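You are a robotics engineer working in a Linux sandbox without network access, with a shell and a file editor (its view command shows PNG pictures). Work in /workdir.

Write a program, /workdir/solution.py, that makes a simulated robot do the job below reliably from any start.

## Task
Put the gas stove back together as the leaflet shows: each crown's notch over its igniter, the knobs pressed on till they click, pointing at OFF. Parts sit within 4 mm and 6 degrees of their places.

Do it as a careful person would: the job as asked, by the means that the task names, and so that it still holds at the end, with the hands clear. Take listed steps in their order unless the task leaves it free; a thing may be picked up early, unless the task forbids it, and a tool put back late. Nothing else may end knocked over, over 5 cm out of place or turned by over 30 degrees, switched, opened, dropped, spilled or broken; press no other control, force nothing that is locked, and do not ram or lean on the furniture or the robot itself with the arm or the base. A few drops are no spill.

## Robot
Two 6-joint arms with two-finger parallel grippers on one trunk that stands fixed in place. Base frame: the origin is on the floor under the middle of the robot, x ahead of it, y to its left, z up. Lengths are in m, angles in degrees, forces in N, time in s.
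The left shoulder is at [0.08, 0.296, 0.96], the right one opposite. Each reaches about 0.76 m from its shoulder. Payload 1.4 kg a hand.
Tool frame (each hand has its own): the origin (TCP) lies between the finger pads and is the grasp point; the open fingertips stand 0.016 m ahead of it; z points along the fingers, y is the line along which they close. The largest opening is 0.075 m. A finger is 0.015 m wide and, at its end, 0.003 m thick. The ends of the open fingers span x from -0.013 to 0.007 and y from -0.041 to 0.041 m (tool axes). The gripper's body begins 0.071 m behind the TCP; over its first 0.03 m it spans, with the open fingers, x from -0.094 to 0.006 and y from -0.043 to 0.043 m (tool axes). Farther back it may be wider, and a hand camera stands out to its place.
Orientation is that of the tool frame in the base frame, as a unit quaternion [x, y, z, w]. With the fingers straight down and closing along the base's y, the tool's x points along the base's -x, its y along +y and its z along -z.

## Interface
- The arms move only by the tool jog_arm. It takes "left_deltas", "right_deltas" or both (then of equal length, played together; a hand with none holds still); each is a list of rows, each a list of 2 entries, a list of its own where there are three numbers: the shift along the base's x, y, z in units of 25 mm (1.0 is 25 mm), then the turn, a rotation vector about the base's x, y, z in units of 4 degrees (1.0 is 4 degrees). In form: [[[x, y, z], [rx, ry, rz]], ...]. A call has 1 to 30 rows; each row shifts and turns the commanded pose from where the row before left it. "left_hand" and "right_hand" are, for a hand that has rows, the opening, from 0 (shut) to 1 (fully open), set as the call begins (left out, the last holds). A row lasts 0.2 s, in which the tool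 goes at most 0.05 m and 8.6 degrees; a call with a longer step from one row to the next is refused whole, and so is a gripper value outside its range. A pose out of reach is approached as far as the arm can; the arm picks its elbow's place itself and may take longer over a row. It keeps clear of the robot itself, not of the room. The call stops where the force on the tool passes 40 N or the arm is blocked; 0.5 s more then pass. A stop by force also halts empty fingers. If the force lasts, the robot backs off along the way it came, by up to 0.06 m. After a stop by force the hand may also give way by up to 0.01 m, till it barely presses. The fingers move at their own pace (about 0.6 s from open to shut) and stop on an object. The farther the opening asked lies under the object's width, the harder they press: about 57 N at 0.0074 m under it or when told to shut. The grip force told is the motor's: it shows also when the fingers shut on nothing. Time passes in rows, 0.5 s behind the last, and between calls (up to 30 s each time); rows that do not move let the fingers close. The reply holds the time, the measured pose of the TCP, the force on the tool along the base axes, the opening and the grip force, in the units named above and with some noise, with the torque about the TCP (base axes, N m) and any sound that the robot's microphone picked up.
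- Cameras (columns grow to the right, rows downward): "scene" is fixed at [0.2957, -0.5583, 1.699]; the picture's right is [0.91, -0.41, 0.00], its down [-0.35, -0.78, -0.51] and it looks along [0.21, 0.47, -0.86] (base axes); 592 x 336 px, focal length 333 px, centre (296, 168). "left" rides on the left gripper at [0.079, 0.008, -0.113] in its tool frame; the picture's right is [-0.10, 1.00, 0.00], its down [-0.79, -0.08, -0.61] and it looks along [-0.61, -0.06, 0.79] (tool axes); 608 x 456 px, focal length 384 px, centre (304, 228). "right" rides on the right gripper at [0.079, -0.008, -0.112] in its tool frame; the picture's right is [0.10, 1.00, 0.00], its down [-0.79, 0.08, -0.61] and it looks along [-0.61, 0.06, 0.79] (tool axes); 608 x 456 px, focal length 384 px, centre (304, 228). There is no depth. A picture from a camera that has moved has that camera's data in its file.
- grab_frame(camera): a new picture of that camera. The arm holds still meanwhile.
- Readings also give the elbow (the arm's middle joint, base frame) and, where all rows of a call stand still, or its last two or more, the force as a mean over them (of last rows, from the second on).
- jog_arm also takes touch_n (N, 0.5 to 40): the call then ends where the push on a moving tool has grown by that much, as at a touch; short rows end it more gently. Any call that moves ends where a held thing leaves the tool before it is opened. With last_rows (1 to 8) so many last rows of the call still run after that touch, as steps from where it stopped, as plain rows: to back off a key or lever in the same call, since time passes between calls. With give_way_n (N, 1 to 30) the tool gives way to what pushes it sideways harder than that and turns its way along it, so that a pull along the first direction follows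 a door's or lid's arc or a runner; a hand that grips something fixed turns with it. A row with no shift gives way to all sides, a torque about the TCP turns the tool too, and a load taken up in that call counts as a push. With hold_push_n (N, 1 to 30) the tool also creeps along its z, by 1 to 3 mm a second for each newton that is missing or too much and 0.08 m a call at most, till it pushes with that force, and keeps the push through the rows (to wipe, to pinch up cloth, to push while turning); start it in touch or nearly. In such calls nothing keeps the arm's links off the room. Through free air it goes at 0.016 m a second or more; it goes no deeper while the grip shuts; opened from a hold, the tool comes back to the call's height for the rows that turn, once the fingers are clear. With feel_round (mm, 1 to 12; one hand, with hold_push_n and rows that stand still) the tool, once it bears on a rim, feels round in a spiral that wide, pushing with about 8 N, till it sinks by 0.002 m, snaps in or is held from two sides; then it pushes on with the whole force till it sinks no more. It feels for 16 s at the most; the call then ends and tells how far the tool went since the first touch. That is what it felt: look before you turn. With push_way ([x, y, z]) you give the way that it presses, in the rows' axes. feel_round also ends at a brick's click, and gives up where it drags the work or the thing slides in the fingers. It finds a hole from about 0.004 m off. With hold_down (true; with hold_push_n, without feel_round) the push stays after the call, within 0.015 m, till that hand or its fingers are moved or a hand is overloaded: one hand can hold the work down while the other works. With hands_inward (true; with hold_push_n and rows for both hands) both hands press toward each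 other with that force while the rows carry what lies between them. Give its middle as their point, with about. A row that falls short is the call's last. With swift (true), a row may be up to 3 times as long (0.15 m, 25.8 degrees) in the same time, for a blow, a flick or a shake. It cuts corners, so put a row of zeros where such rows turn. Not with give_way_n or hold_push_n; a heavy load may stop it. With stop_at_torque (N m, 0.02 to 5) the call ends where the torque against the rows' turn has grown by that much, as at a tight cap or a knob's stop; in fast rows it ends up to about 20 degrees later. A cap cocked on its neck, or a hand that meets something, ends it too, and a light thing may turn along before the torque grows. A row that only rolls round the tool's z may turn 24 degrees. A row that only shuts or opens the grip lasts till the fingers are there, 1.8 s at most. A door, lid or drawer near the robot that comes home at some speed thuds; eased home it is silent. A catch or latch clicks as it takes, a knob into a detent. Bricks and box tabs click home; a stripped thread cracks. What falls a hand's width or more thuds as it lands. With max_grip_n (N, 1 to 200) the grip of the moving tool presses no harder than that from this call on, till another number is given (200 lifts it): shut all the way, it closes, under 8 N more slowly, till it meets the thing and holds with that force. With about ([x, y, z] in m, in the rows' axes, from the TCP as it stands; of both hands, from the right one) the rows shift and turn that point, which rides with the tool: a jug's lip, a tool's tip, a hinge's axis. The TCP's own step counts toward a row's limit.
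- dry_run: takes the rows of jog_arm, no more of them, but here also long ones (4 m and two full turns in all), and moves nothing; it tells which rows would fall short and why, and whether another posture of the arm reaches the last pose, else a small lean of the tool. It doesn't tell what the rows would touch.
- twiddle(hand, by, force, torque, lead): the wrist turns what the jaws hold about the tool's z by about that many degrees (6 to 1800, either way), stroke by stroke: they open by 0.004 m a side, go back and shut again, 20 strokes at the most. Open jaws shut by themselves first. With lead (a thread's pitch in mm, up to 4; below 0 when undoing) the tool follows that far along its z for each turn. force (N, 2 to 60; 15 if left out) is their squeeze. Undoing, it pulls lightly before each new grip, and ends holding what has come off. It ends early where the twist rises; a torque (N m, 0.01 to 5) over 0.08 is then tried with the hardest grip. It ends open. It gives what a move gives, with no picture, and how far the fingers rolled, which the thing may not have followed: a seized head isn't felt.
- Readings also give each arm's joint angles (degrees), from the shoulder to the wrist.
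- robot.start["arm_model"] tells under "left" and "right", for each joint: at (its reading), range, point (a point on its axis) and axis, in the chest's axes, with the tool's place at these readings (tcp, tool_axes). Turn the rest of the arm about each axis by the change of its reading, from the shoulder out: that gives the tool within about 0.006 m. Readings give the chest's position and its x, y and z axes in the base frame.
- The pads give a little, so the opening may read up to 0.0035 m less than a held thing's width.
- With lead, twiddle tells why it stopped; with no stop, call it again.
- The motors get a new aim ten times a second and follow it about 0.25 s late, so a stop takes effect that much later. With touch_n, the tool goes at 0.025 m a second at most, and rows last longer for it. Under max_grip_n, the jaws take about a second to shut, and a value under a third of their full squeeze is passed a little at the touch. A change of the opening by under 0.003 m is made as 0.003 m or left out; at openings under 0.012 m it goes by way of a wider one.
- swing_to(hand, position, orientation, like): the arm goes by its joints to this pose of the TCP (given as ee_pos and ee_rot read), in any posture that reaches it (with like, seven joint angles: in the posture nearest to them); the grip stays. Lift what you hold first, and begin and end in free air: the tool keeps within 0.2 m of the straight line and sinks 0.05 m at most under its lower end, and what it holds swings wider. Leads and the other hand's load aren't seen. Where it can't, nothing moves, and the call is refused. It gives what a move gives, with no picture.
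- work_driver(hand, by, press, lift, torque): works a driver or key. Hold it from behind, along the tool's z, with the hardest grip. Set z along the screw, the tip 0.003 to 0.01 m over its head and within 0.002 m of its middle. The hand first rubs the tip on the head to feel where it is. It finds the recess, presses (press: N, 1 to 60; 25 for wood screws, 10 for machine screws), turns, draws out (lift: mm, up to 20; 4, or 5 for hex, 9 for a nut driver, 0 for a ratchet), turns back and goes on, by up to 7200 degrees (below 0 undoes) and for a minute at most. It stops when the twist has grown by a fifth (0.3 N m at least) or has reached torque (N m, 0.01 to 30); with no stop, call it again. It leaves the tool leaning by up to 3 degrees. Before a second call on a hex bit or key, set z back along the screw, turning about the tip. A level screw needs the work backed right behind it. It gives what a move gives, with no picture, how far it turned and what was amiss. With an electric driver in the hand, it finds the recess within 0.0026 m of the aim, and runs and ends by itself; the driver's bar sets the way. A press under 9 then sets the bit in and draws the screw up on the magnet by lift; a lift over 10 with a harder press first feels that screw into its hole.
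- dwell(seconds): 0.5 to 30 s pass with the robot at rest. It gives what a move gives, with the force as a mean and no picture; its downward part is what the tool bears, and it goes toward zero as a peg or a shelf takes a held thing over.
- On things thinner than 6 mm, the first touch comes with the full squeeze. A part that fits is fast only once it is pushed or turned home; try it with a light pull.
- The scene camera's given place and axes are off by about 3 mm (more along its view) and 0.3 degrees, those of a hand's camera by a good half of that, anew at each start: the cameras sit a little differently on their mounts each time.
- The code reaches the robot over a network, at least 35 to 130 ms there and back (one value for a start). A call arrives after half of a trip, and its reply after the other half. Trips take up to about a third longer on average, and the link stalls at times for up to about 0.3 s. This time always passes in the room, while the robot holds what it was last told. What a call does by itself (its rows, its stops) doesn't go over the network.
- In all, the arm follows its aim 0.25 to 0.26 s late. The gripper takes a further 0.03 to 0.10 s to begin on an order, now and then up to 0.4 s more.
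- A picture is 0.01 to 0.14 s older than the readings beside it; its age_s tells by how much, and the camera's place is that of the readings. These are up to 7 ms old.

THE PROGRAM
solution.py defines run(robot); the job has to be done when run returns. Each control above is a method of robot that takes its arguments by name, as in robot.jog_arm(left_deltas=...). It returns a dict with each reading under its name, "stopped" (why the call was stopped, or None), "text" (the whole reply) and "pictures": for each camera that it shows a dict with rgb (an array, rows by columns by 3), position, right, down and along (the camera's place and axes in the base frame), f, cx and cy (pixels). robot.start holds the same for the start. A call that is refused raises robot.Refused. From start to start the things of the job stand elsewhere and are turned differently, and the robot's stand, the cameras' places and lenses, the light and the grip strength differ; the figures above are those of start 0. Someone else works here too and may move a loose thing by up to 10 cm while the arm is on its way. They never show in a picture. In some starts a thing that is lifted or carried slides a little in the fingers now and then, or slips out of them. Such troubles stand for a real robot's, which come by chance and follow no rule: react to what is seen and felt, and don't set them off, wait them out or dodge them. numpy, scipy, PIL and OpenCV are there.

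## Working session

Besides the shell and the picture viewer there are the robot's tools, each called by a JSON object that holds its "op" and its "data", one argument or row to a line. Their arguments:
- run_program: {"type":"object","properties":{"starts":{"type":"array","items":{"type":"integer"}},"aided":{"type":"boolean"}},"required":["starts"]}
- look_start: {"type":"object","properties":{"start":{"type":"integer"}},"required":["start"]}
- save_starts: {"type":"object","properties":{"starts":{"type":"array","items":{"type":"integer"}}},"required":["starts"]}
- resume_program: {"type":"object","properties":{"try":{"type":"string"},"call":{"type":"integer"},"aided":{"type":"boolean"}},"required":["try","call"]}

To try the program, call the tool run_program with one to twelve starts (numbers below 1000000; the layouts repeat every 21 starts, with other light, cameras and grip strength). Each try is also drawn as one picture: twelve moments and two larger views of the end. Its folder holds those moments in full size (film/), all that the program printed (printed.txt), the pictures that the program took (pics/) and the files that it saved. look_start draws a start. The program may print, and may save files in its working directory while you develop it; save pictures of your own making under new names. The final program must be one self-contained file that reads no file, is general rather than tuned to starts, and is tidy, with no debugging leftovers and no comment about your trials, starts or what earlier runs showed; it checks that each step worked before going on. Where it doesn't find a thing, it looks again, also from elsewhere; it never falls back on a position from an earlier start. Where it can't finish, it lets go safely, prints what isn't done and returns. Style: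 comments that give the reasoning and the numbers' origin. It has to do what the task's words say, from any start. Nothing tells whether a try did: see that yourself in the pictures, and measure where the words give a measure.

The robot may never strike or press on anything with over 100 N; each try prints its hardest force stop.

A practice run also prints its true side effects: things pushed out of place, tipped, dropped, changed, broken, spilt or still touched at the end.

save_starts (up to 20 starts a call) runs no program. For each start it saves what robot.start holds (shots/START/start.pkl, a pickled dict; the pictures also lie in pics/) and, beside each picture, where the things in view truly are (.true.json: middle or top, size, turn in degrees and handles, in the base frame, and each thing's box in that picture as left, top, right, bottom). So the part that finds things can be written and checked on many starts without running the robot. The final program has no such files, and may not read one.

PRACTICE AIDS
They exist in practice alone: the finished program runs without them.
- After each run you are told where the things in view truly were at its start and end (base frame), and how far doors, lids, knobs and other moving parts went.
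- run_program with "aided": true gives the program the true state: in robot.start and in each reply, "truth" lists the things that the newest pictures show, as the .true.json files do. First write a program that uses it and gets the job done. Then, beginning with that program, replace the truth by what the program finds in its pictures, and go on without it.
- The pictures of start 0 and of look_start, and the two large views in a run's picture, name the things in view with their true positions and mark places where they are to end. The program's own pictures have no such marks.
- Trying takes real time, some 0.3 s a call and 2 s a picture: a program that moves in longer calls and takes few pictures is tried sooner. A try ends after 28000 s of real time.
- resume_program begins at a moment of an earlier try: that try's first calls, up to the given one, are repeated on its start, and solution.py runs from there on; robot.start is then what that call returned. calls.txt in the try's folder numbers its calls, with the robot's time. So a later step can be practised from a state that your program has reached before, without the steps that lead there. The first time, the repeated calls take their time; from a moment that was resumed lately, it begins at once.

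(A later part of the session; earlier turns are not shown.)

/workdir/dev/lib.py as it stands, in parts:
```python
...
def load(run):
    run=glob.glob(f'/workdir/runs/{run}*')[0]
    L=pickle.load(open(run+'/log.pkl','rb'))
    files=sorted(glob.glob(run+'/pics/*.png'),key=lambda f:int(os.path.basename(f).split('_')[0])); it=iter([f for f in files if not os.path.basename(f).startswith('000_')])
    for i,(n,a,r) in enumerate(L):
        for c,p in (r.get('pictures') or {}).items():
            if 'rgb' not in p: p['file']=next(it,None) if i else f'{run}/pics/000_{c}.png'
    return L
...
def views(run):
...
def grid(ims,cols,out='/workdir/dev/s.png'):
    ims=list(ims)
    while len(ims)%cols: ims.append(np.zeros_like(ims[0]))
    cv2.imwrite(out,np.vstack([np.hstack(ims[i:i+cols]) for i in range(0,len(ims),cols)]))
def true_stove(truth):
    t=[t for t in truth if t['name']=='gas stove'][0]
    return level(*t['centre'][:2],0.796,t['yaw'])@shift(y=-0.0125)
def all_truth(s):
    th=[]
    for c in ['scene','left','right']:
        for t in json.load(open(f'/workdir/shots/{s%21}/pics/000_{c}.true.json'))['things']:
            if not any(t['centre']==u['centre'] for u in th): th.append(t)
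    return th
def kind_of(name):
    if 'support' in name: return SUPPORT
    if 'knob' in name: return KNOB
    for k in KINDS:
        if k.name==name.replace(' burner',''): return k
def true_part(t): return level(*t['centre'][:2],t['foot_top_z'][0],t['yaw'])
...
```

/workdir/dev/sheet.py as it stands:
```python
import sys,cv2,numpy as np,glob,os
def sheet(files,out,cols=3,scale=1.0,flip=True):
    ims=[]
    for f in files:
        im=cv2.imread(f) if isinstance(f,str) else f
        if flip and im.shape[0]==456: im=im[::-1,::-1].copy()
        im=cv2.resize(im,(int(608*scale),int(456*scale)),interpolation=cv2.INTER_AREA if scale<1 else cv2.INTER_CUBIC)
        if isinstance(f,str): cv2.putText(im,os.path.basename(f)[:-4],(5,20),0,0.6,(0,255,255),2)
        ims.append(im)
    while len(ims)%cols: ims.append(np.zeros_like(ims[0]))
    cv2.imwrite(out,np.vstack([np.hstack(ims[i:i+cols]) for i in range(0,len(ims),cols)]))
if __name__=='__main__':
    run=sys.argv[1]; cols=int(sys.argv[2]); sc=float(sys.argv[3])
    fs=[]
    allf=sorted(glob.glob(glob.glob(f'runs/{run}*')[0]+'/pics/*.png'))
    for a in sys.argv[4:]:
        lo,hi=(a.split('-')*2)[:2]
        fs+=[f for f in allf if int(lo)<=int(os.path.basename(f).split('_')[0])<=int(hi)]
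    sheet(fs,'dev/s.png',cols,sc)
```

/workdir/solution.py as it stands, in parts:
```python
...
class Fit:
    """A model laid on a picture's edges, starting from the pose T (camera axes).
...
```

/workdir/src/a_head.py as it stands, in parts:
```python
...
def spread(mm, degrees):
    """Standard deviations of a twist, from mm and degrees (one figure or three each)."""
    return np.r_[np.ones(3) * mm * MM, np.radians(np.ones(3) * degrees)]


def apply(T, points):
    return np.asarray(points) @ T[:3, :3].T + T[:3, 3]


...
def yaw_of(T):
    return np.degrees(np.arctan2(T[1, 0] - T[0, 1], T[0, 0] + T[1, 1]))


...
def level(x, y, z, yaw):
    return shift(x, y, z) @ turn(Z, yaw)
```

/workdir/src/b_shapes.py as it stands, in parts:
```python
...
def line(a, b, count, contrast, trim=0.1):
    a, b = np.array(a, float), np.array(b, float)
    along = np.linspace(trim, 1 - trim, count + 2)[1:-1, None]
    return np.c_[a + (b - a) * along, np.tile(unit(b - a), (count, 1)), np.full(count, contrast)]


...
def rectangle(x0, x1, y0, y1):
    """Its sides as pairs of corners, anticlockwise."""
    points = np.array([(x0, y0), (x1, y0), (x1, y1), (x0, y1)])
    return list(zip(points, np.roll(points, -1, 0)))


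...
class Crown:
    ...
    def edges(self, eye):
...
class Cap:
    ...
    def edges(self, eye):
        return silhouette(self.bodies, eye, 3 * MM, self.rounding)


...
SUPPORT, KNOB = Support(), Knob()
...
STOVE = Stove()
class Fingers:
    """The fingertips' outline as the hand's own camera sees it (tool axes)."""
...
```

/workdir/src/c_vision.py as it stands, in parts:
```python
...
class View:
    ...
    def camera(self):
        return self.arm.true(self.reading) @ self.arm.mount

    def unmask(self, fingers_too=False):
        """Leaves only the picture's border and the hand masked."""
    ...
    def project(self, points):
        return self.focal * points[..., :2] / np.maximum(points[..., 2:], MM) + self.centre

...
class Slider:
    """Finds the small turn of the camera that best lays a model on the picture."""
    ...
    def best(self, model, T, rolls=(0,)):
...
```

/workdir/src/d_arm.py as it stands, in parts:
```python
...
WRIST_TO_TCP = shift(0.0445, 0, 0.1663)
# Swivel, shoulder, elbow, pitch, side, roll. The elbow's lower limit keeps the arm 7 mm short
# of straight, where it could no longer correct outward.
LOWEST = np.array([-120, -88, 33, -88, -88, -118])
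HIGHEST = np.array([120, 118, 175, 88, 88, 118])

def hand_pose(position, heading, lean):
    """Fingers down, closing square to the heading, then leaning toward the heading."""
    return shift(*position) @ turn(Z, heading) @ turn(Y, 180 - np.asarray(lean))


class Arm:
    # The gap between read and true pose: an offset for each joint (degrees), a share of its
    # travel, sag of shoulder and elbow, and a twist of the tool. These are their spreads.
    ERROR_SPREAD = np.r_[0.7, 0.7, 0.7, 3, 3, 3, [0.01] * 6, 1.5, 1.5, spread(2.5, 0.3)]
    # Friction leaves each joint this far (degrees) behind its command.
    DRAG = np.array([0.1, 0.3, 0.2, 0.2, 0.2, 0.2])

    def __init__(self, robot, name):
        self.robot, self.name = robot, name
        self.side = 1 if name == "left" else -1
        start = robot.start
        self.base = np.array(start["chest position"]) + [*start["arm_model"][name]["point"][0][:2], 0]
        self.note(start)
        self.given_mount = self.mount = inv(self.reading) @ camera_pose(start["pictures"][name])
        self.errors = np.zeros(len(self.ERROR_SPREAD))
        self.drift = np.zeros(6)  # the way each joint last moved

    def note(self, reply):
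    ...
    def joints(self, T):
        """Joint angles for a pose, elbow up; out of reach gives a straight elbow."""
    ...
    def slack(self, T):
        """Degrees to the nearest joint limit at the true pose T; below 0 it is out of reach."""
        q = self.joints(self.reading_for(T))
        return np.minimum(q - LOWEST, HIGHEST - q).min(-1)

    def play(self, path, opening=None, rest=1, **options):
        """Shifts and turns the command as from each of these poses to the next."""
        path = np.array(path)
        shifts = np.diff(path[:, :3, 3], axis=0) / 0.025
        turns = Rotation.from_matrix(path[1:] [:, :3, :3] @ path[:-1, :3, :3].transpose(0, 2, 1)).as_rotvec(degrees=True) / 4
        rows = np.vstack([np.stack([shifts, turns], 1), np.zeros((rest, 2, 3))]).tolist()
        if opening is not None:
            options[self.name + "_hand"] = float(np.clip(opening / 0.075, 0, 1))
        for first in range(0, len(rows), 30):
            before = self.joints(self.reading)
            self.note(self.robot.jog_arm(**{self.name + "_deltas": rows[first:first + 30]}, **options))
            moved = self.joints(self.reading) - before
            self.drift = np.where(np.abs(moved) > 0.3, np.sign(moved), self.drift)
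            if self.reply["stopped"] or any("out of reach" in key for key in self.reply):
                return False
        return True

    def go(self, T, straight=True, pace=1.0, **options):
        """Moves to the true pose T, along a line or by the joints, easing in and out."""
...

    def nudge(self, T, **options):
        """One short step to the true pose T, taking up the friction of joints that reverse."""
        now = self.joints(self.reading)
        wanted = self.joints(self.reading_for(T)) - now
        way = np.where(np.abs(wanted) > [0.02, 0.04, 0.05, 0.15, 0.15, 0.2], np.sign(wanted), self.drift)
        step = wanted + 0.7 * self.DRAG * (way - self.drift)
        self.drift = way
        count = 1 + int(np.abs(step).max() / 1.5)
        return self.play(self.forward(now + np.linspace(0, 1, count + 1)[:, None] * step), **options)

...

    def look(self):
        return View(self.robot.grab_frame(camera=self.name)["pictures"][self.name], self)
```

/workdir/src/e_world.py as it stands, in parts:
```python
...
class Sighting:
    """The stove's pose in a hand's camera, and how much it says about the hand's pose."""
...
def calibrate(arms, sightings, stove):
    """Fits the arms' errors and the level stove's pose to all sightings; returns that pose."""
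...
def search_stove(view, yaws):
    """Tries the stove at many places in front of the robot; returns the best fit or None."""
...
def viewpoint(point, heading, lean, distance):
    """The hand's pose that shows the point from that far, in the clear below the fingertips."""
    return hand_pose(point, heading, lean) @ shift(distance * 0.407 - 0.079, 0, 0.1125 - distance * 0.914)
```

```bash
cd /workdir; cat dev/lib.py dev/x1.py dev/tail.py dev/build.py dev/u9.py
```

```text
import glob,pickle,json,sys,os,time
_src=''.join(open(f).read() for f in sorted(glob.glob('/workdir/src/[a-y]_*.py')))
exec(compile(_src,'all.py','exec'))
np.set_printoptions(linewidth=200,suppress=True)
sys.path.insert(0,'/workdir/dev')
from sheet import sheet
class Fake:
    def __init__(s,start): s.start=start
def load(run):
    run=glob.glob(f'/workdir/runs/{run}*')[0]
    L=pickle.load(open(run+'/log.pkl','rb'))
    files=sorted(glob.glob(run+'/pics/*.png'),key=lambda f:int(os.path.basename(f).split('_')[0])); it=iter([f for f in files if not os.path.basename(f).startswith('000_')])
    for i,(n,a,r) in enumerate(L):
        for c,p in (r.get('pictures') or {}).items():
            if 'rgb' not in p: p['file']=next(it,None) if i else f'{run}/pics/000_{c}.png'
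    return L
def pic(p):
    if 'rgb' in p: return p
    return dict(p,rgb=cv2.imread(p['file'])[:,:,::-1])
def views(run):
    L=load(run); st=dict(L[0][2]); st['pictures']={c:pic(p) for c,p in st['pictures'].items()}
    rb=Fake(st); arms={h:Arm(rb,h) for h in('left','right')}; out=[]
    for i,(n,a,r) in enumerate(L):
        if 'left_ee_pos' in r:
            for A in arms.values(): A.note(r)
        if n=='grab_frame' and a['camera']!='scene':
            h=a['camera']; v=View(pic(r['pictures'][h]),arms[h]); v.i=i; v.truth=r.get('truth'); out.append(v)
    return L,arms,out
def draw(v,fits,mask=False,gamma=1):
    im=(255*(v.rgb[:,:,::-1]/255)**gamma).astype(np.uint8).copy()
    if mask: im[v.mask>0]=im[v.mask>0]//2+np.uint8([60,0,0])
    for r in fits:
        if r is None or not r.seen: continue
        for p,g in zip(v.project(apply(r.T,r.points)),r.good): cv2.circle(im,tuple((p*16).round().astype(int).tolist()),12,(0,255,0) if g else (0,0,255),-1,cv2.LINE_AA,4)
    return im
def zoom(v,r,size=360,gamma=0.6,pad=1.25,label=None,T=None,model=None):
    if T is None and not r.seen: return np.zeros((size,size,3),np.uint8)
    if T is None: T,P,good=r.T,r.points,r.good
    else: P=model.edges(inv(T)[:3,3])[:,:3]; good=np.ones(len(P),bool)
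    uv=v.project(apply(T,P)); c=(uv.min(0)+uv.max(0))/2; w=np.ptp(uv,axis=0).max()*pad+6; k=size/w
    M=np.array([[-k,0,size/2+k*c[0]],[0,-k,size/2+k*c[1]]])
    im=cv2.warpAffine((255*(v.rgb[:,:,::-1]/255)**gamma).astype(np.uint8),M,(size,size),flags=cv2.INTER_CUBIC)
    for p,g in zip(uv@M[:,:2].T+M[:,2],good): cv2.circle(im,tuple((p*16).round().astype(int).tolist()),18,(0,255,0) if g else (0,0,255),-1,cv2.LINE_AA,4)
    if label: cv2.putText(im,label,(4,16),0,0.5,(0,255,255),1)
    return im
def grid(ims,cols,out='/workdir/dev/s.png'):
    ims=list(ims)
    while len(ims)%cols: ims.append(np.zeros_like(ims[0]))
    cv2.imwrite(out,np.vstack([np.hstack(ims[i:i+cols]) for i in range(0,len(ims),cols)]))
def true_stove(truth):
    t=[t for t in truth if t['name']=='gas stove'][0]
    return level(*t['centre'][:2],0.796,t['yaw'])@shift(y=-0.0125)
def all_truth(s):
    th=[]
    for c in ['scene','left','right']:
        for t in json.load(open(f'/workdir/shots/{s%21}/pics/000_{c}.true.json'))['things']:
            if not any(t['centre']==u['centre'] for u in th): th.append(t)
    return th
def kind_of(name):
    if 'support' in name: return SUPPORT
    if 'knob' in name: return KNOB
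    for k in KINDS:
        if k.name==name.replace(' burner',''): return k
def true_part(t): return level(*t['centre'][:2],t['foot_top_z'][0],t['yaw'])
def track(L,A):
    """(index, commanded pose, read pose) for each jog of this arm"""
    A.note(L[0][2]); C=A.reading.copy(); out=[]
    for i,(n,a,r) in enumerate(L):
        if n=='jog_arm' and A.name+'_deltas' in a:
            for d,w in a[A.name+'_deltas']:
                C=pose(Rotation.from_rotvec(np.array(w)*4,degrees=True)*Rotation.from_matrix(C[:3,:3]),C[:3,3]+np.array(d)*0.025)
            A.note(r); out.append((i,C,A.reading))
    return out
def refine(items,D,keys,rounds=4,reaches=(6,4,2.5,2),prior=3.0):
    """items: (view, model, T0, sigma); refines the dims D[keys] (mm)"""
    D0=dict(D)
    for it in range(rounds):
        H=np.eye(len(keys))/prior**2; g=np.array([D0[k]-D[k] for k in keys])/prior**2; F=[]
        for v,m,T0,sig in items:
            f=Fit(v,m,T0,sig,reaches); F.append(f)
            if f.share<0.45: continue
            def res(T):
                E=m.edges(inv(T)[:3,3]); uv,n=v.trace(T,E)
                d=norm(f.points[:,None]-E[None,:,:3],axis=2)*1000+3*(1-np.abs(f.normals@n.T)); j=d.argmin(1)
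                return ((f.targets-uv[j])*n[j]).sum(1)*np.sign((f.normals*n[j]).sum(1))
            r=res(f.T); Jp=np.array([(r-res(f.T@from_twist(e*h)))/h for e,h in zip(np.eye(6),[2e-5]*3+[2e-4]*3)]).T; Jd=[]
            for k in keys:
                D[k]+=0.02; Jd.append((r-res(f.T))/0.02); D[k]-=0.02
            Jd=np.array(Jd).T; w=f.weight*(np.abs(Jd).max(1)<8)*(np.abs(Jp[:,:3]).max(1)<8000)*(np.abs(Jp[:,3:]).max(1)<800)
            W=np.diag(sig**-2.); A=Jp.T@(Jp*w[:,None])+W; B=Jp.T@(Jd*w[:,None]); gp=Jp.T@(w*r)+W@to_twist(inv(f.T)@T0)
            H+=Jd.T@(Jd*w[:,None])-B.T@np.linalg.solve(A,B); g+=Jd.T@(w*r)-B.T@np.linalg.solve(A,gp)
        d=np.linalg.solve(H,g)
        for k,x in zip(keys,d): D[k]+=float(np.clip(x,-1.5,1.5))
    print({k:round(D[k],2) for k in keys},'sd',np.sqrt(np.diag(inv(H))).round(2),'share',np.round(np.percentile([f.share for f in F],[0,10,50,90]),2))
    return F
def run(robot):
    arms=[Arm(robot,'left'),Arm(robot,'right')]; Lf,Rt=arms; G=[]; S=None
    truth=[t for t in robot.start['truth']]
    def azi(A,p): return np.degrees(np.arctan2(p[1]-A.base[1],p[0]-A.base[0]))
    def park(A): A.go(hand_pose((0.28,A.side*0.42,0.98),A.side*20,0),straight=False)
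    def see(A,wide=False):
        nonlocal S
        v=A.look(); T=inv(v.camera)@S
        if wide: T=Slider(v,60).best(STOVE,T,(-6,-3,0,3,6))[1]
        f=Fit(v,STOVE,T,spread(20,5) if wide else spread(4,1),(10,5,3,2))
        if f.share>0.6: G.append(Sighting(v,f)); S=calibrate(arms,G,S)
        return v,f
    park(Lf)
    Rt.go(hand_pose((0.40,-0.16,0.99),12,25),straight=False)
    v=Rt.look(); f=search_stove(v,(-104,-97,-90,-83,-76)); print('stove',f.share,f.seen)
    S=v.camera@f.T; S=level(*S[:3,3],yaw_of(S)); G.append(Sighting(v,f)); S=calibrate(arms,G,S)
    for A in (Rt,Lf):
        n=0
        for (x,y),rel,lean,d in (((0.05,-0.03),0,20,0.33),((0.1,-0.04),45,5,0.27),((0.1,-0.04),-45,10,0.27),((0,-0.02),0,42,0.24),((0.135,-0.05),0,15,0.2),((0.17,-0.07),95,0,0.25)):
            P=apply(S,(-A.side*x,y,0)); T=viewpoint(P,azi(A,P)-A.side*rel,lean,d)
            if A.slack(T)<0: print('skip',rel,lean); continue
            A.go(T,straight=False); v,f=see(A,n<2); n+=1; print(A.name,len(robot.log)-1,round(f.share,2),f.seen,end='; ')
        park(A)
    print(S[:3,3],yaw_of(S)); robot.notes.append(('cal',S,[A.errors for A in arms]))
    import json
    parts=PARTS
    for name,p,yaw in parts:
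        A=Lf if p[1]>0 else Rt; top=0.044 if 'support' in name else 0.018; P=np.array([p[0],p[1],0.74+top]); n=0
        for rel,lean,up in ((0,5,0.07),(20,40,0.08),(-80,10,0.08),(100,15,0.08),(-30,35,0.1)):
            hd=azi(A,P)+rel; Q=P+[0,0,up+0.02]
            if 'support' in name: Q=Q-0.035*np.array([np.cos(np.radians(hd)),np.sin(np.radians(hd)),0])
            T=hand_pose(Q,hd,lean)
            if A.slack(T)<2 or n>=3: continue
            if abs(p[1]+0.05)<0.33 and p[0]>0.45: T=shift(z=0.02)@T
            A.go(T,straight=False); A.look(); n+=1; robot.notes.append(('part',len(robot.log)-1,name,p,yaw))
        A.go(shift(z=0.05)@A.pose)
        if name==LASTLEFT and p[1]>0 and False: park(A)
        park(A) if (name,p,yaw) in SWITCH else None
    park(Lf); park(Rt)
    if HANDS:
        Lf.go(hand_pose((0.45,0.1,0.9),0,40),straight=False); c=(Lf.pose@Lf.mount)[:3,3]
        for hd,lean,d in ((85,45,0.26),(50,50,0.26),(70,20,0.24)):
            T=viewpoint(c,hd,lean,d); print('hand',Rt.slack(T)); Rt.go(T,straight=False); Rt.look(); robot.notes.append(('hand',len(robot.log)-1,Lf.pose))
        park(Rt); park(Lf)
        for lean,(x,y,z) in ((25,(0.0675,-0.07,0)),(45,(0.0675,-0.06,0)),(0,(0.0,-0.17,-0.056))):
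            P=apply(S,(x,y,z)); T=hand_pose(P+[0,0,0.07],azi(Rt,P),lean)
            if z<0: P=apply(S,(0.26,-0.06,z)) if False else np.array([0.41,-0.215,P[2]]); T=hand_pose(P+[0,0,0.1],azi(Rt,P),lean)
            Rt.go(T,straight=False,opening=0.01); see(Rt); T=hand_pose(P+[0,0,0.024],azi(Rt,P),lean); Rt.go(shift(z=0.01)@T); Rt.go(T); Rt.settle(T)
            robot.notes.append(('touch',len(robot.log)-1,lean,S,Rt.errors.copy()))
            for k in range(14):
                Rt.play([Rt.reading,shift(z=-0.002)@Rt.reading],rest=2)
                if k in(1,8,13): Rt.look()
            Rt.go(shift(z=0.12)@Rt.pose)


# ---- dev harness
import pickle as _pk, traceback as _tb
class _Log:
    def __init__(s,r): s._r=r; s.start=r.start; s.Refused=r.Refused; s.log=[('start',{},s._thin(r.start))]; s.notes=[]; s.truth=r.start.get('truth')
    def _thin(s,r):
        r=dict(r)
        if r.get('pictures'): r['pictures']={c:{k:v for k,v in p.items() if k!='rgb'} for c,p in r['pictures'].items()}
        return r
    def __getattr__(s,n):
        def f(**k):
            r=getattr(s._r,n)(**k); s.log.append((n,k,s._thin(r))); s.truth=r.get('truth',s.truth); return r
        return f
_run=run
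def run(robot):
    global LOG
    LOG=_Log(robot)
    try: _run(LOG)
    except Exception: print(_tb.format_exc())
    finally:
        _pk.dump(LOG.log,open('log.pkl','wb')); _pk.dump(LOG.notes,open('notes.pkl','wb'))
import sys,glob
src=''.join(open(f).read() for f in sorted(glob.glob('/workdir/src/[a-y]_*.py')))
mode=sys.argv[1] if len(sys.argv)>1 else 'dev'
if mode=='final': out=src.rstrip()+'\n'
else: out=src+''.join(open(f).read() for f in sys.argv[2:])+open('/workdir/dev/tail.py').read()
compile(out,'s','exec'); open('/workdir/solution.py','w').write(out); print(len(out.splitlines()),'lines')
exec(open('/workdir/dev/lib.py').read())
rows=[];t0=time.time();n=0;miss=[];ims=[]
for s in (0,1,8):
    L,arms,V=views(f'008_start{s}'); N=pickle.load(open(f'runs/008_start{s}/notes.pkl','rb'))
    _,S,E=N[0]
    for A,e in zip(arms.values(),E): A.errors=e
    W=S@inv(true_stove(all_truth(s))); TR=[(kind_of(t['name']),W@true_part(t)) for t in all_truth(s) if kind_of(t['name'])]
    V=[View(pic(L[0][2]['pictures'][h]),Arm(Fake(dict(L[0][2],pictures={c:pic(p) for c,p in L[0][2]['pictures'].items()})),h)) for h in arms]+V[:9]
    for v in V:
        v.arm.errors=arms[v.arm.name].errors
        v.cover_solids(STOVE.body,inv(v.camera)@S); O=Overhead(v,S[2,3]-0.057); n+=1
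        for k in KINDS:
            for T in O.candidates(k):
                f=fit_standing(v,k,T)
                if not f.seen: continue
                P=v.camera@f.T; d=[norm((P-Q)[:2,3]) for _,Q in TR]; j=np.argmin(d)
                ok=TR[j][0] is k and d[j]<0.012
                rows.append((k.name,ok,TR[j][0].name if d[j]<0.03 else '-',f.share,f.in_view,(P[2,3]-O.floor)*1000,d[j]*1000,wrap(yaw_of(P)-yaw_of(TR[j][1]),k.period) if k.period else 0,norm(f.T[:3,3])))
                if not ok and f.share>0.6 or ok and (f.share<0.6 or abs(rows[-1][7])>8): ims.append(zoom(v,f,180,label='%s %.2f'%(k.name,f.share)+('' if ok else '!')))
print((time.time()-t0)/n)
for k in KINDS:
    g=np.array([r[3:] for r in rows if r[0]==k.name and r[1]]); b=sorted([(round(float(r[3]),2),round(float(r[4]),1),round(r[5]),r[2]) for r in rows if r[0]==k.name and not r[1]])[::-1]
    print(k.name,len(g),'share',np.percentile(g[:,0],[0,25,50]).round(2),'z',np.percentile(g[:,2],[0,50,100]).round(1),'d',np.percentile(g[:,3],[50,100]).round(1),'yaw',np.percentile(np.abs(g[:,4]),[50,90,100]).round(1),'\n     false',len(b),b[:4])
grid(ims[:30],10)
```

```bash
cd /workdir; cat > dev/u10.py <<'E'
exec(open('/workdir/dev/lib.py').read())
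s=0
L,arms,V=views(f'008_start{s}'); N=pickle.load(open(f'runs/008_start{s}/notes.pkl','rb'))
_,S,E=N[0]
for A,e in zip(arms.values(),E): A.errors=e
W=S@inv(true_stove(all_truth(s))); TR=[(kind_of(t['name']),W@true_part(t)) for t in all_truth(s) if kind_of(t['name'])]
print(len(TR),len(V))
ims=[]
for v in V[:36:3]:
    im=v.rgb[:,:,::-1].astype(np.uint8).copy()
    for k,T in TR:
        Tc=inv(v.camera)@T
        if Tc[2,3]<0.05: continue
        for p in v.project(apply(Tc,k.edges(inv(Tc)[:3,3])[:,:3])): cv2.circle(im,tuple(p.round().astype(int).tolist()),1,(0,0,255),-1)
    ims.append(cv2.resize(im,None,fx=.66,fy=.66,interpolation=cv2.INTER_AREA))
grid(ims,4)
E
python3 dev/u10.py
```

```text
12 56
```

View /workdir/dev/s.png

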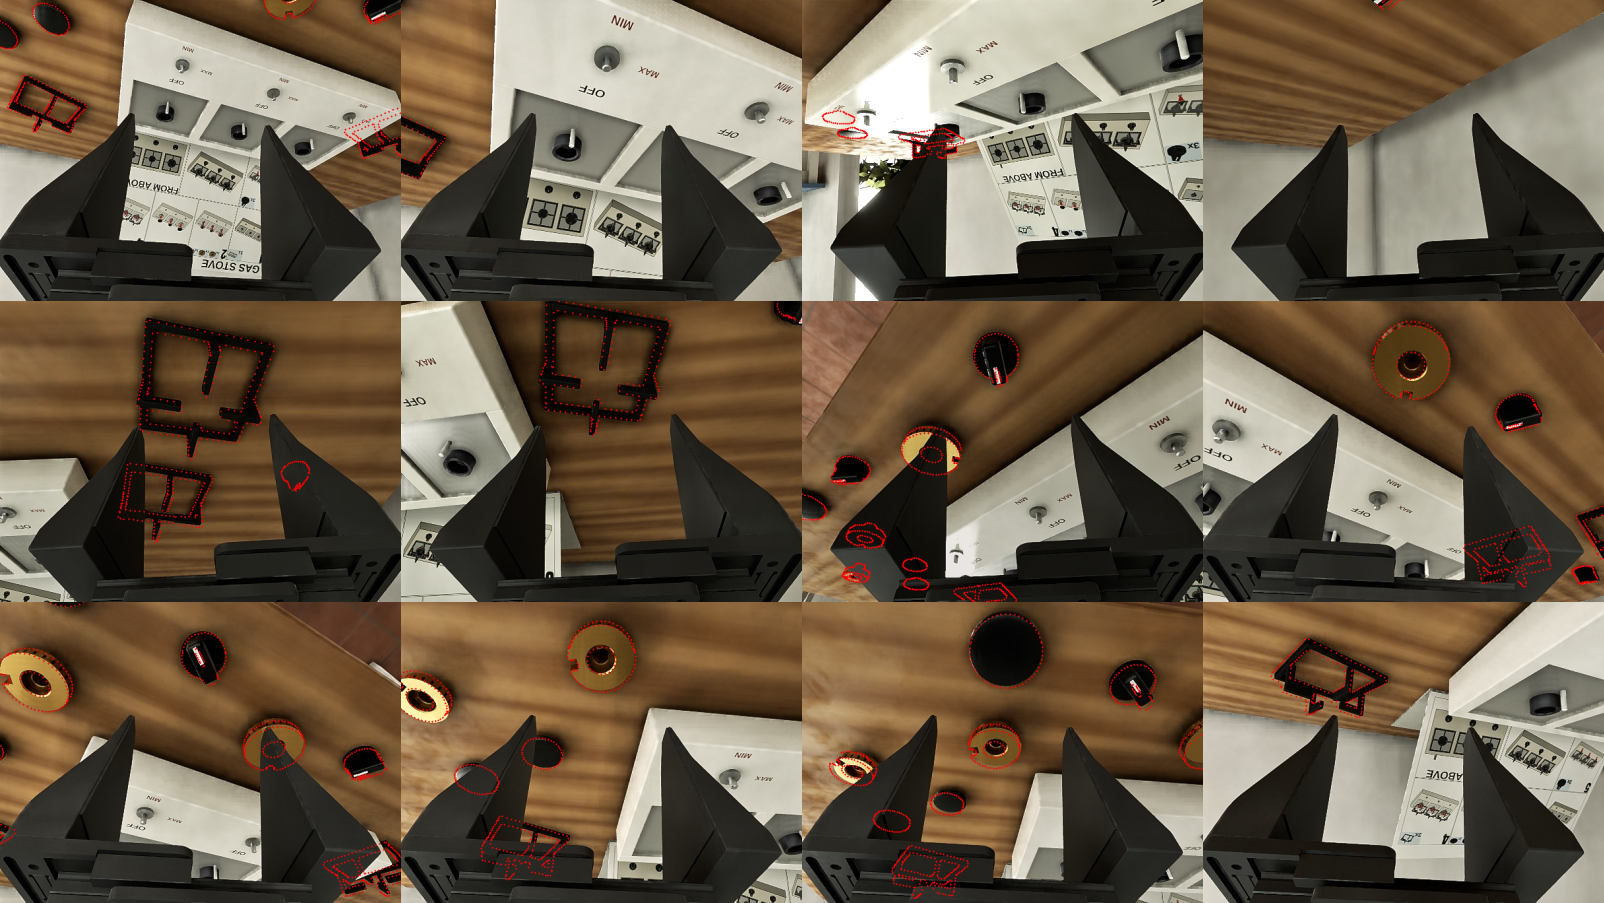

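```bash
cd /workdir; cat > dev/u11.py <<'E'
exec(open('/workdir/dev/lib.py').read())
im=np.full((800,1300,3),255,np.uint8)
def px(p): return (int(650+p[0]*1000),int(350-p[1]*1000))
cv2.rectangle(im,px((-.21,.11)),px((.21,-.11)),(0,0,0),1)
for g in np.arange(-.6,.61,.1):
    cv2.line(im,px((g,.35)),px((g,-.45)),(230,230,230)); cv2.line(im,px((-.65,g)),px((.65,g)),(230,230,230))
col={'crown':(0,160,255),'cap':(0,0,0),'support':(255,0,0),'knob':(0,0,255)}
names=set()
for s in range(21):
    th=all_truth(s); S=true_stove(th); n=0
    for t in th:
        k=kind_of(t['name']); p=apply(inv(S),t['centre'])
        if k: cv2.circle(im,px(p),int(k.radius*(1000 if k is not SUPPORT else 300)),col[k.name.split()[-1]],1); n+=1
        elif 'stove' not in t['name']: cv2.putText(im,t['name'][:4],px(p),0,.4,(0,128,0)); names.add((t['name'],))
    for y in (.296,-.296): cv2.circle(im,px(apply(inv(S),(0.08,y,0))),3,(255,0,255),-1)
    if n!=12: print(s,n)
    if s==0: print([t for t in th if not kind_of(t['name'])][:4])
print(names)
cv2.imwrite('dev/s.png',im)
E
python3 dev/u11.py | cut -c1-1500
```

```text
[{'name': 'gas stove', 'centre': [0.606, -0.025, 0.776], 'size': [0.42, 0.245, 0.073], 'yaw': -89.0, 'tilt': 0, 'foot_top_z': [0.74, 0.813], 'box': [259, 96, 376, 223]}]
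set()
```

View /workdir/dev/s.png

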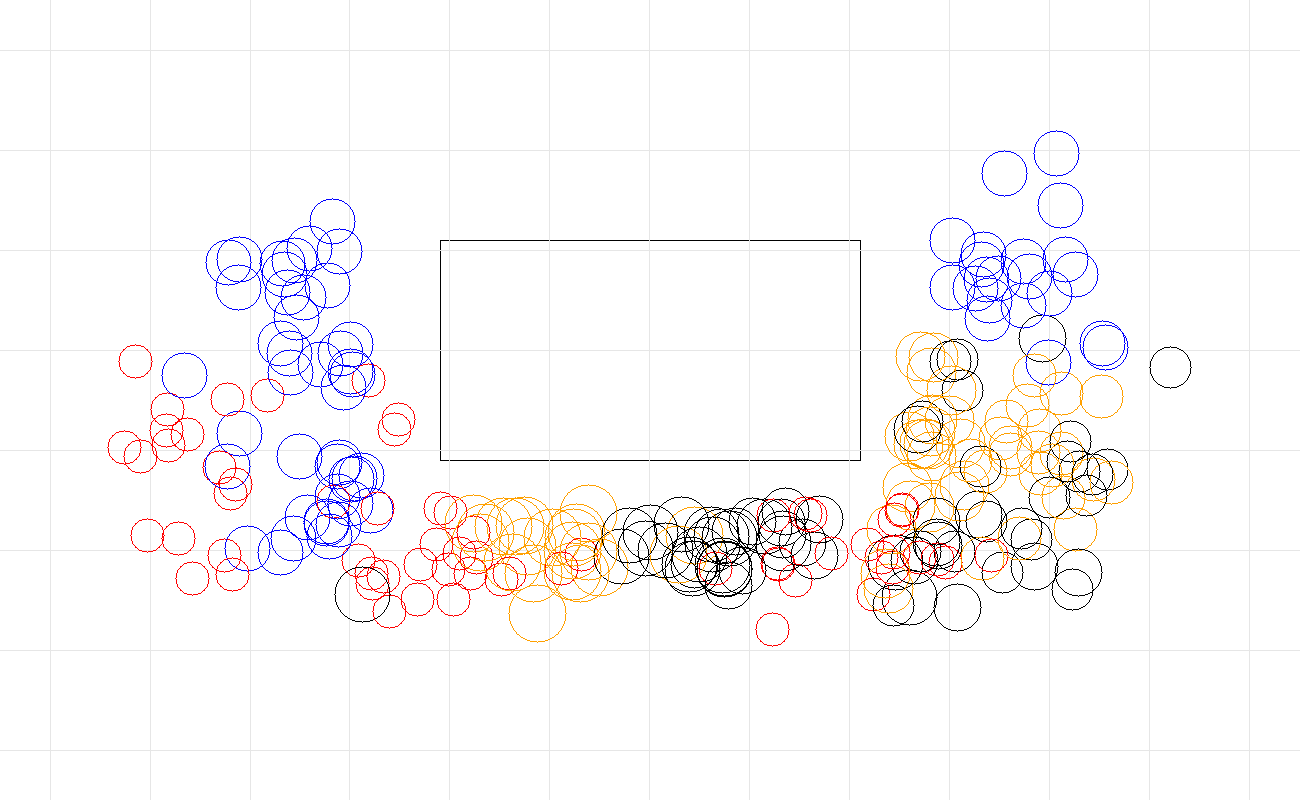

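```bash
cd /workdir; python3 - <<'E'
import re
p='src/d_arm.py'; s=open(p).read()
s=s.replace('''# Swivel, shoulder, elbow, pitch, side, roll. The elbow's lower limit keeps the arm 7 mm short
# of straight, where it could no longer correct outward.
LOWEST = np.array([-120, -88, 33, -88, -88, -118])
HIGHEST = np.array([120, 118, 175, 88, 88, 118])''','''# Swivel, shoulder, elbow, pitch, side, roll: a few degrees inside what the robot will do.
LOWEST = np.array([-120, -88, 34, -83, -85, -117])
HIGHEST = np.array([120, 118, 172, 83, 85, 117])''')
s=s.replace('''    # Friction leaves each joint this far (degrees) behind its command.
    DRAG = np.array([0.1, 0.3, 0.2, 0.2, 0.2, 0.2])
''','')
s=s.replace('''        self.drift = np.zeros(6)  # the way each joint last moved
''','''        self.mount_share = 0.6
''')
s=s.replace('''            before = self.joints(self.reading)
''','').replace('''            moved = self.joints(self.reading) - before
            self.drift = np.where(np.abs(moved) > 0.3, np.sign(moved), self.drift)
''','')
a=s.index('    def nudge('); b=s.index('    def look(')
s=s[:a]+s[b:]
s=s.rstrip()+'''

    def check_mount(self, view):
        """Corrects the camera's place on the hand by where the open fingers show in its picture."""
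        view.unmask(fingers_too=True)
        fit = Fit(view, Fingers(view.gap), inv(self.given_mount), spread(1.7, 0.2), (16, 10, 6, 3, 2))
        if fit.share > self.mount_share:
            self.mount, self.mount_share = inv(fit.T), fit.share
        view.unmask()


'''
open(p,'w').write(s)
E
cat > dev/x2.py <<'E'
def run(robot):
    arms=[Arm(robot,'left'),Arm(robot,'right')]; Lf,Rt=arms; G=[]; S=None
    def azi(A,p): return np.degrees(np.arctan2(p[1]-A.base[1],p[0]-A.base[0]))
    def park(A): A.go(hand_pose((0.26,A.side*0.45,0.98),A.side*30,0),straight=False)
    def see(A,wide=False):
        nonlocal S
        v=A.look(); A.check_mount(v); T=inv(v.camera)@S
        if wide: T=Slider(v,60).best(STOVE,T,(-6,-3,0,3,6))[1]
        f=Fit(v,STOVE,T,spread(20,5) if wide else spread(4,1),(10,5,3,2))
        if f.share>0.6: G.append(Sighting(v,f)); S=calibrate(arms,G,S)
        return v,f
    park(Lf)
    Rt.go(hand_pose((0.40,-0.16,0.99),12,25),straight=False)
    v=Rt.look(); Rt.check_mount(v); f=search_stove(v,(-104,-97,-90,-83,-76)); print('stove',f.share,f.seen)
    S=v.camera@f.T; S=level(*S[:3,3],yaw_of(S)); G.append(Sighting(v,f)); S=calibrate(arms,G,S)
    for A in (Rt,Lf):
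        n=0
        for (x,y),rel,lean,d in (((0.05,-0.03),0,20,0.33),((0.1,-0.04),45,15,0.27),((0.1,-0.04),-45,20,0.27),((0,-0.02),0,42,0.24),((0.135,-0.05),0,15,0.2),((0.17,-0.07),95,0,0.25)):
            P=apply(S,(-A.side*x,y,0)); T=viewpoint(P,azi(A,P)-A.side*rel,lean,d)
            if A.slack(T)<0: print('skip',rel,lean); continue
            A.go(T,straight=False); v,f=see(A,n<2); n+=1; print(round(f.share,2),f.seen,end='; ')
        for x,y in ((0.07,-0.2),(0.27,-0.2),(0.36,-0.03),(0.37,0.13),(0.46,-0.15)):
            P=apply(S,(-A.side*x,y,-0.045))
            for lean in range(-10,50,5):
                T=viewpoint(P,azi(A,P),lean,0.35)
                if A.slack(T)>2: break
            A.go(T,straight=False); A.look(); robot.notes.append(('survey',len(robot.log)-1)); print('lean',lean,end=' ')
        park(A); print(A.mount_share)
    robot.notes.append(('cal',S,[A.errors for A in arms],[A.mount for A in arms]))
E
python3 dev/build.py dev dev/x2.py
```

```text
837 lines
```

{"op": "run_program", "data": {
  "starts": [2,3,5,11,14,17]
}}

```text
start 2: the program ran to its end; ended at 85 s after 47 calls; force stops 0; side effects: none; picture: runs/009_start2/film.png
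truly, at the start (base frame, m): gas stove middle [0.596, -0.022, 0.776], turned -89.0 degrees; large burner crown middle [0.394, 0.072, 0.751], turned 72.0 degrees; large burner cap middle [0.401, -0.026, 0.746], turned -59.0 degrees; square pan support middle [0.63, 0.325, 0.762], turned -161.0 degrees; small burner crown middle [0.479, -0.345, 0.751], turned 75.0 degrees; small burner cap middle [0.499, -0.444, 0.746], turned -16.0 degrees; square pan support middle [0.466, 0.286, 0.762], turned -82.0 degrees; medium burner crown middle [0.566, -0.304, 0.751], turned -17.0 degrees; medium burner cap middle [0.404, -0.111, 0.746], turned -83.0 degrees; square pan support middle [0.647, -0.421, 0.762], turned 4.0 degrees; control knob middle [0.373, 0.148, 0.751], turned 1.0 degrees; control knob middle [0.343, -0.25, 0.751], turned -37.0 degrees; control knob middle [0.371, 0.4, 0.751], turned 177.0 degrees
truly, at the end (base frame, m): gas stove middle [0.596, -0.022, 0.776], turned -89.0 degrees; large burner crown middle [0.394, 0.072, 0.751], turned 72.0 degrees; large burner cap middle [0.401, -0.026, 0.746], turned -59.0 degrees; square pan support middle [0.63, 0.325, 0.762], turned -161.0 degrees; small burner crown middle [0.479, -0.345, 0.751], turned 75.0 degrees; small burner cap middle [0.499, -0.444, 0.746], turned -16.0 degrees; square pan support middle [0.466, 0.286, 0.762], turned -82.0 degrees; medium burner crown middle [0.566, -0.304, 0.751], turned -17.0 degrees; medium burner cap middle [0.404, -0.111, 0.746], turned -83.0 degrees; square pan support middle [0.647, -0.421, 0.762], turned 4.0 degrees; control knob middle [0.373, 0.148, 0.751], turned 1.0 degrees; control knob middle [0.343, -0.25, 0.751], turned -37.0 degrees; control knob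 middle [0.371, 0.4, 0.751], turned 177.0 degrees
stove 0.9227272727272727 440
0.9 386; 0.94 390; 0.86 312; 0.88 354; 0.88 294; skip 95 0
lean 0 lean 0 lean 10 lean 25 lean 5 0.9857142857142858
0.84 375; 0.85 412; 0.91 315; 0.78 340; 0.76 299; 0.82 219; lean 0 lean -5 lean 5 lean 20 lean 0 0.9857142857142858

start 3: the program ran to its end; ended at 86 s after 47 calls; force stops 0; side effects: none; picture: runs/009_start3/film.png
truly, at the start (base frame, m): gas stove middle [0.601, -0.025, 0.776], turned -82.0 degrees; large burner crown middle [0.377, 0.067, 0.751], turned 117.0 degrees; large burner cap middle [0.412, -0.299, 0.746], turned -86.0 degrees; square pan support middle [0.617, 0.403, 0.762], turned -67.0 degrees; small burner crown middle [0.55, -0.386, 0.751], turned -104.0 degrees; small burner cap middle [0.41, -0.479, 0.746], turned -121.0 degrees; square pan support middle [0.449, 0.368, 0.762], turned 120.0 degrees; medium burner crown middle [0.539, -0.296, 0.751], turned 103.0 degrees; medium burner cap middle [0.382, -0.101, 0.746], turned 126.0 degrees; square pan support middle [0.685, -0.39, 0.762], turned 134.0 degrees; control knob middle [0.519, 0.248, 0.751], turned 106.0 degrees; control knob middle [0.395, -0.183, 0.751], turned -129.0 degrees; control knob middle [0.506, 0.481, 0.751], turned -94.0 degrees
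truly, at the end (base frame, m): gas stove middle [0.601, -0.025, 0.776], turned -82.0 degrees; large burner crown middle [0.377, 0.067, 0.751], turned 117.0 degrees; large burner cap middle [0.412, -0.299, 0.746], turned -86.0 degrees; square pan support middle [0.617, 0.403, 0.762], turned -67.0 degrees; small burner crown middle [0.55, -0.386, 0.751], turned -104.0 degrees; small burner cap middle [0.41, -0.479, 0.746], turned -121.0 degrees; square pan support middle [0.449, 0.368, 0.762], turned 120.0 degrees; medium burner crown middle [0.539, -0.296, 0.751], turned 103.0 degrees; medium burner cap middle [0.382, -0.101, 0.746], turned 126.0 degrees; square pan support middle [0.685, -0.39, 0.762], turned 134.0 degrees; control knob middle [0.519, 0.248, 0.751], turned 106.0 degrees; control knob middle [0.395, -0.183, 0.751], turned -129.0 degrees; control knob middle [0.506, 0.481, 0.751], turned -94.0 degrees
stove 0.9422632794457275 433
0.92 401; 0.99 403; 0.89 300; 0.92 354; 0.91 275; skip 95 0
lean 0 lean 0 lean 10 lean 30 lean 5 1.0
0.87 385; 0.75 413; 0.92 300; 0.78 327; 0.79 278; 0.84 212; lean 0 lean -5 lean 0 lean 15 lean -5 0.9857142857142858

start 5: the program ran to its end; ended at 81 s after 45 calls; force stops 0; side effects: none; picture: runs/009_start5/film.png
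truly, at the start (base frame, m): gas stove middle [0.603, -0.031, 0.776], turned -91.0 degrees; large burner crown middle [0.416, 0.107, 0.751], turned 74.0 degrees; large burner cap middle [0.392, -0.023, 0.746], turned -92.0 degrees; square pan support middle [0.698, 0.308, 0.762], turned 124.0 degrees; small burner crown middle [0.453, -0.472, 0.751], turned 79.0 degrees; small burner cap middle [0.384, -0.332, 0.746], turned 8.0 degrees; square pan support middle [0.47, 0.26, 0.762], turned -89.0 degrees; medium burner crown middle [0.491, -0.308, 0.751], turned 24.0 degrees; medium burner cap middle [0.368, -0.119, 0.746], turned -47.0 degrees; square pan support middle [0.616, -0.369, 0.762], turned -161.0 degrees; control knob middle [0.372, 0.252, 0.751], turned 157.0 degrees; control knob middle [0.379, -0.259, 0.751], turned -30.0 degrees; control knob middle [0.414, 0.475, 0.751], turned 125.0 degrees
truly, at the end (base frame, m): gas stove middle [0.603, -0.031, 0.776], turned -91.0 degrees; large burner crown middle [0.416, 0.107, 0.751], turned 74.0 degrees; large burner cap middle [0.392, -0.023, 0.746], turned -92.0 degrees; square pan support middle [0.698, 0.308, 0.762], turned 124.0 degrees; small burner crown middle [0.453, -0.472, 0.751], turned 79.0 degrees; small burner cap middle [0.384, -0.332, 0.746], turned 8.0 degrees; square pan support middle [0.47, 0.26, 0.762], turned -89.0 degrees; medium burner crown middle [0.491, -0.308, 0.751], turned 24.0 degrees; medium burner cap middle [0.368, -0.119, 0.746], turned -47.0 degrees; square pan support middle [0.616, -0.369, 0.762], turned -161.0 degrees; control knob middle [0.372, 0.252, 0.751], turned 157.0 degrees; control knob middle [0.379, -0.259, 0.751], turned -30.0 degrees; control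 knob middle [0.414, 0.475, 0.751], turned 125.0 degrees
stove 0.9302884615384616 416
0.91 388; 1.0 388; 0.87 319; 0.89 349; 0.91 305; 0.96 206; lean 0 lean -5 lean 5 lean 25 lean 0 0.9857142857142858
0.84 417; skip 45 15
0.89 321; 0.73 348; 0.74 304; skip 95 0
lean 5 lean 0 lean 10 lean 25 lean 5 0.9857142857142858

start 11: the program ran to its end; ended at 82 s after 45 calls; force stops 0; side effects: none; picture: runs/009_start11/film.png
truly, at the start (base frame, m): gas stove middle [0.613, -0.013, 0.776], turned -91.0 degrees; large burner crown middle [0.38, 0.069, 0.751], turned 38.0 degrees; large burner cap middle [0.384, -0.082, 0.746], turned -151.0 degrees; square pan support middle [0.698, 0.396, 0.762], turned -59.0 degrees; small burner crown middle [0.491, -0.399, 0.751], turned 127.0 degrees; small burner cap middle [0.341, -0.252, 0.746], turned -81.0 degrees; square pan support middle [0.491, 0.412, 0.762], turned -101.0 degrees; medium burner crown middle [0.438, -0.289, 0.751], turned 37.0 degrees; medium burner cap middle [0.371, -0.437, 0.746], turned -108.0 degrees; square pan support middle [0.644, -0.353, 0.762], turned 51.0 degrees; control knob middle [0.395, 0.282, 0.751], turned 92.0 degrees; control knob middle [0.434, -0.165, 0.751], turned -20.0 degrees; control knob middle [0.421, 0.167, 0.751], turned -174.0 degrees
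truly, at the end (base frame, m): gas stove middle [0.613, -0.013, 0.776], turned -91.0 degrees; large burner crown middle [0.38, 0.069, 0.751], turned 38.0 degrees; large burner cap middle [0.384, -0.082, 0.746], turned -151.0 degrees; square pan support middle [0.698, 0.396, 0.762], turned -59.0 degrees; small burner crown middle [0.491, -0.399, 0.751], turned 127.0 degrees; small burner cap middle [0.341, -0.252, 0.746], turned -81.0 degrees; square pan support middle [0.491, 0.412, 0.762], turned -101.0 degrees; medium burner crown middle [0.438, -0.289, 0.751], turned 37.0 degrees; medium burner cap middle [0.371, -0.437, 0.746], turned -108.0 degrees; square pan support middle [0.644, -0.353, 0.762], turned 51.0 degrees; control knob middle [0.395, 0.282, 0.751], turned 92.0 degrees; control knob middle [0.434, -0.165, 0.751], turned -20.0 degrees; control knob middle [0.421, 0.167, 0.751], turned -174.0 degrees
stove 0.9435294117647058 425
0.95 389; 0.99 395; 0.87 315; 0.89 353; 0.88 288; skip 95 0
lean 0 lean -5 lean 10 lean 25 lean 0 0.9714285714285714
0.86 383; 0.78 402; 0.91 313; 0.74 337; 0.73 291; skip 95 0
lean 0 lean -5 lean 10 lean 25 lean 0 0.9857142857142858

start 14: the program ran to its end; ended at 73 s after 41 calls; force stops 0; side effects: none; picture: runs/009_start14/film.png
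truly, at the start (base frame, m): gas stove middle [0.598, -0.095, 0.776], turned -96.0 degrees; large burner crown middle [0.394, 0.004, 0.751], turned 33.0 degrees; large burner cap middle [0.377, -0.122, 0.746], turned 131.0 degrees; square pan support middle [0.614, 0.215, 0.762], turned -115.0 degrees; small burner crown middle [0.52, -0.473, 0.751], turned -89.0 degrees; small burner cap middle [0.435, -0.41, 0.746], turned 62.0 degrees; square pan support middle [0.434, 0.245, 0.762], turned -47.0 degrees; medium burner crown middle [0.548, -0.375, 0.751], turned 48.0 degrees; medium burner cap middle [0.364, -0.236, 0.746], turned 33.0 degrees; square pan support middle [0.686, -0.517, 0.762], turned -9.0 degrees; control knob middle [0.382, 0.108, 0.751], turned 17.0 degrees; control knob middle [0.401, -0.328, 0.751], turned -11.0 degrees; control knob middle [0.406, 0.385, 0.751], turned -78.0 degrees
truly, at the end (base frame, m): gas stove middle [0.598, -0.095, 0.776], turned -96.0 degrees; square pan support middle [0.614, 0.215, 0.762], turned -115.0 degrees; small burner crown middle [0.52, -0.473, 0.751], turned -89.0 degrees; small burner cap middle [0.435, -0.41, 0.746], turned 62.0 degrees; square pan support middle [0.434, 0.245, 0.762], turned -47.0 degrees; medium burner crown middle [0.548, -0.375, 0.751], turned 48.0 degrees; medium burner cap middle [0.364, -0.236, 0.746], turned 33.0 degrees; square pan support middle [0.686, -0.517, 0.762], turned -9.0 degrees; control knob middle [0.401, -0.328, 0.751], turned -11.0 degrees; control knob middle [0.406, 0.385, 0.751], turned -78.0 degrees
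stove 0.9105263157894737 380
0.91 388; 0.99 390; 0.87 315; 0.89 351; 0.89 291; 0.9 208; lean -5 lean -10 lean 5 lean 20 lean 0 0.9571428571428572
0.8 387; skip 45 15
skip -45 20
0.68 346; skip 0 15
skip 95 0
lean 5 lean -5 lean 10 lean 25 lean 0 0.9428571428571428

start 17: the program ran to its end; ended at 87 s after 47 calls; force stops 0; side effects: none; picture: runs/009_start17/film.png
truly, at the start (base frame, m): gas stove middle [0.575, -0.066, 0.776], turned -92.0 degrees; large burner crown middle [0.303, 0.056, 0.751], turned 96.0 degrees; large burner cap middle [0.343, -0.1, 0.746], turned -176.0 degrees; square pan support middle [0.572, 0.295, 0.762], turned -87.0 degrees; small burner crown middle [0.425, -0.452, 0.751], turned -141.0 degrees; small burner cap middle [0.352, -0.329, 0.746], turned 98.0 degrees; square pan support middle [0.42, 0.239, 0.762], turned -82.0 degrees; medium burner crown middle [0.547, -0.336, 0.751], turned 15.0 degrees; medium burner cap middle [0.386, -0.191, 0.746], turned -26.0 degrees; square pan support middle [0.661, -0.372, 0.762], turned -105.0 degrees; control knob middle [0.31, 0.204, 0.751], turned 60.0 degrees; control knob middle [0.345, -0.4, 0.751], turned -167.0 degrees; control knob middle [0.494, 0.4, 0.751], turned 19.0 degrees
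truly, at the end (base frame, m): gas stove middle [0.575, -0.066, 0.776], turned -92.0 degrees; large burner crown middle [0.303, 0.056, 0.751], turned 96.0 degrees; large burner cap middle [0.343, -0.1, 0.746], turned -176.0 degrees; square pan support middle [0.572, 0.295, 0.762], turned -87.0 degrees; small burner crown middle [0.425, -0.452, 0.751], turned -141.0 degrees; small burner cap middle [0.352, -0.329, 0.746], turned 98.0 degrees; square pan support middle [0.42, 0.239, 0.762], turned -82.0 degrees; medium burner crown middle [0.547, -0.336, 0.751], turned 15.0 degrees; medium burner cap middle [0.386, -0.191, 0.746], turned -26.0 degrees; square pan support middle [0.661, -0.372, 0.762], turned -105.0 degrees; control knob middle [0.31, 0.204, 0.751], turned 60.0 degrees; control knob middle [0.345, -0.4, 0.751], turned -167.0 degrees; control knob middle [0.494, 0.4, 0.751], turned 19.0 degrees
stove 0.901565995525727 447
0.88 392; 0.97 393; 0.87 314; 0.88 355; 0.9 293; 0.92 217; lean 0 lean -5 lean 5 lean 20 lean 0 0.9714285714285714
0.83 398; 0.84 409; 0.89 305; 0.79 345; 0.74 286; skip 95 0
lean 0 lean -5 lean 5 lean 20 lean 0 1.0
```

```bash
cd /workdir; cat >> dev/lib.py <<'E'
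def survey(run,s):
    L,arms,V=views(run); N=pickle.load(open(glob.glob(f'/workdir/runs/{run}*')[0]+'/notes.pkl','rb'))
    _,S,E,M=[n for n in N if n[0]=='cal'][-1]
    for A,e,m in zip(arms.values(),E,M): A.errors=e; A.mount=m
    W=S@inv(true_stove(all_truth(s))); TR=[(kind_of(t['name']),W@true_part(t)) for t in all_truth(s) if kind_of(t['name'])]
    idx=[n[1] for n in N if n[0]=='survey']; V=[v for v in V if v.i in idx]
    for v in V: v.unmask()
    return arms,S,TR,V
E
cat > dev/u10.py <<'E'
exec(open('/workdir/dev/lib.py').read())
ims=[]
for s in (3,14):
  arms,S,TR,V=survey(f'009_start{s}',s)
  for v in V:
    im=v.rgb[:,:,::-1].astype(np.uint8).copy()
    for k,T in TR:
        Tc=inv(v.camera)@T
        if Tc[2,3]<0.05: continue
        for p in v.project(apply(Tc,k.edges(inv(Tc)[:3,3])[::2,:3])): cv2.circle(im,tuple(p.round().astype(int).tolist()),1,(0,0,255),-1)
    ims.append(cv2.resize(im,None,fx=.6,fy=.6,interpolation=cv2.INTER_AREA))
grid(ims,5)
E
python3 dev/u10.py
```

```text
(no output)
```

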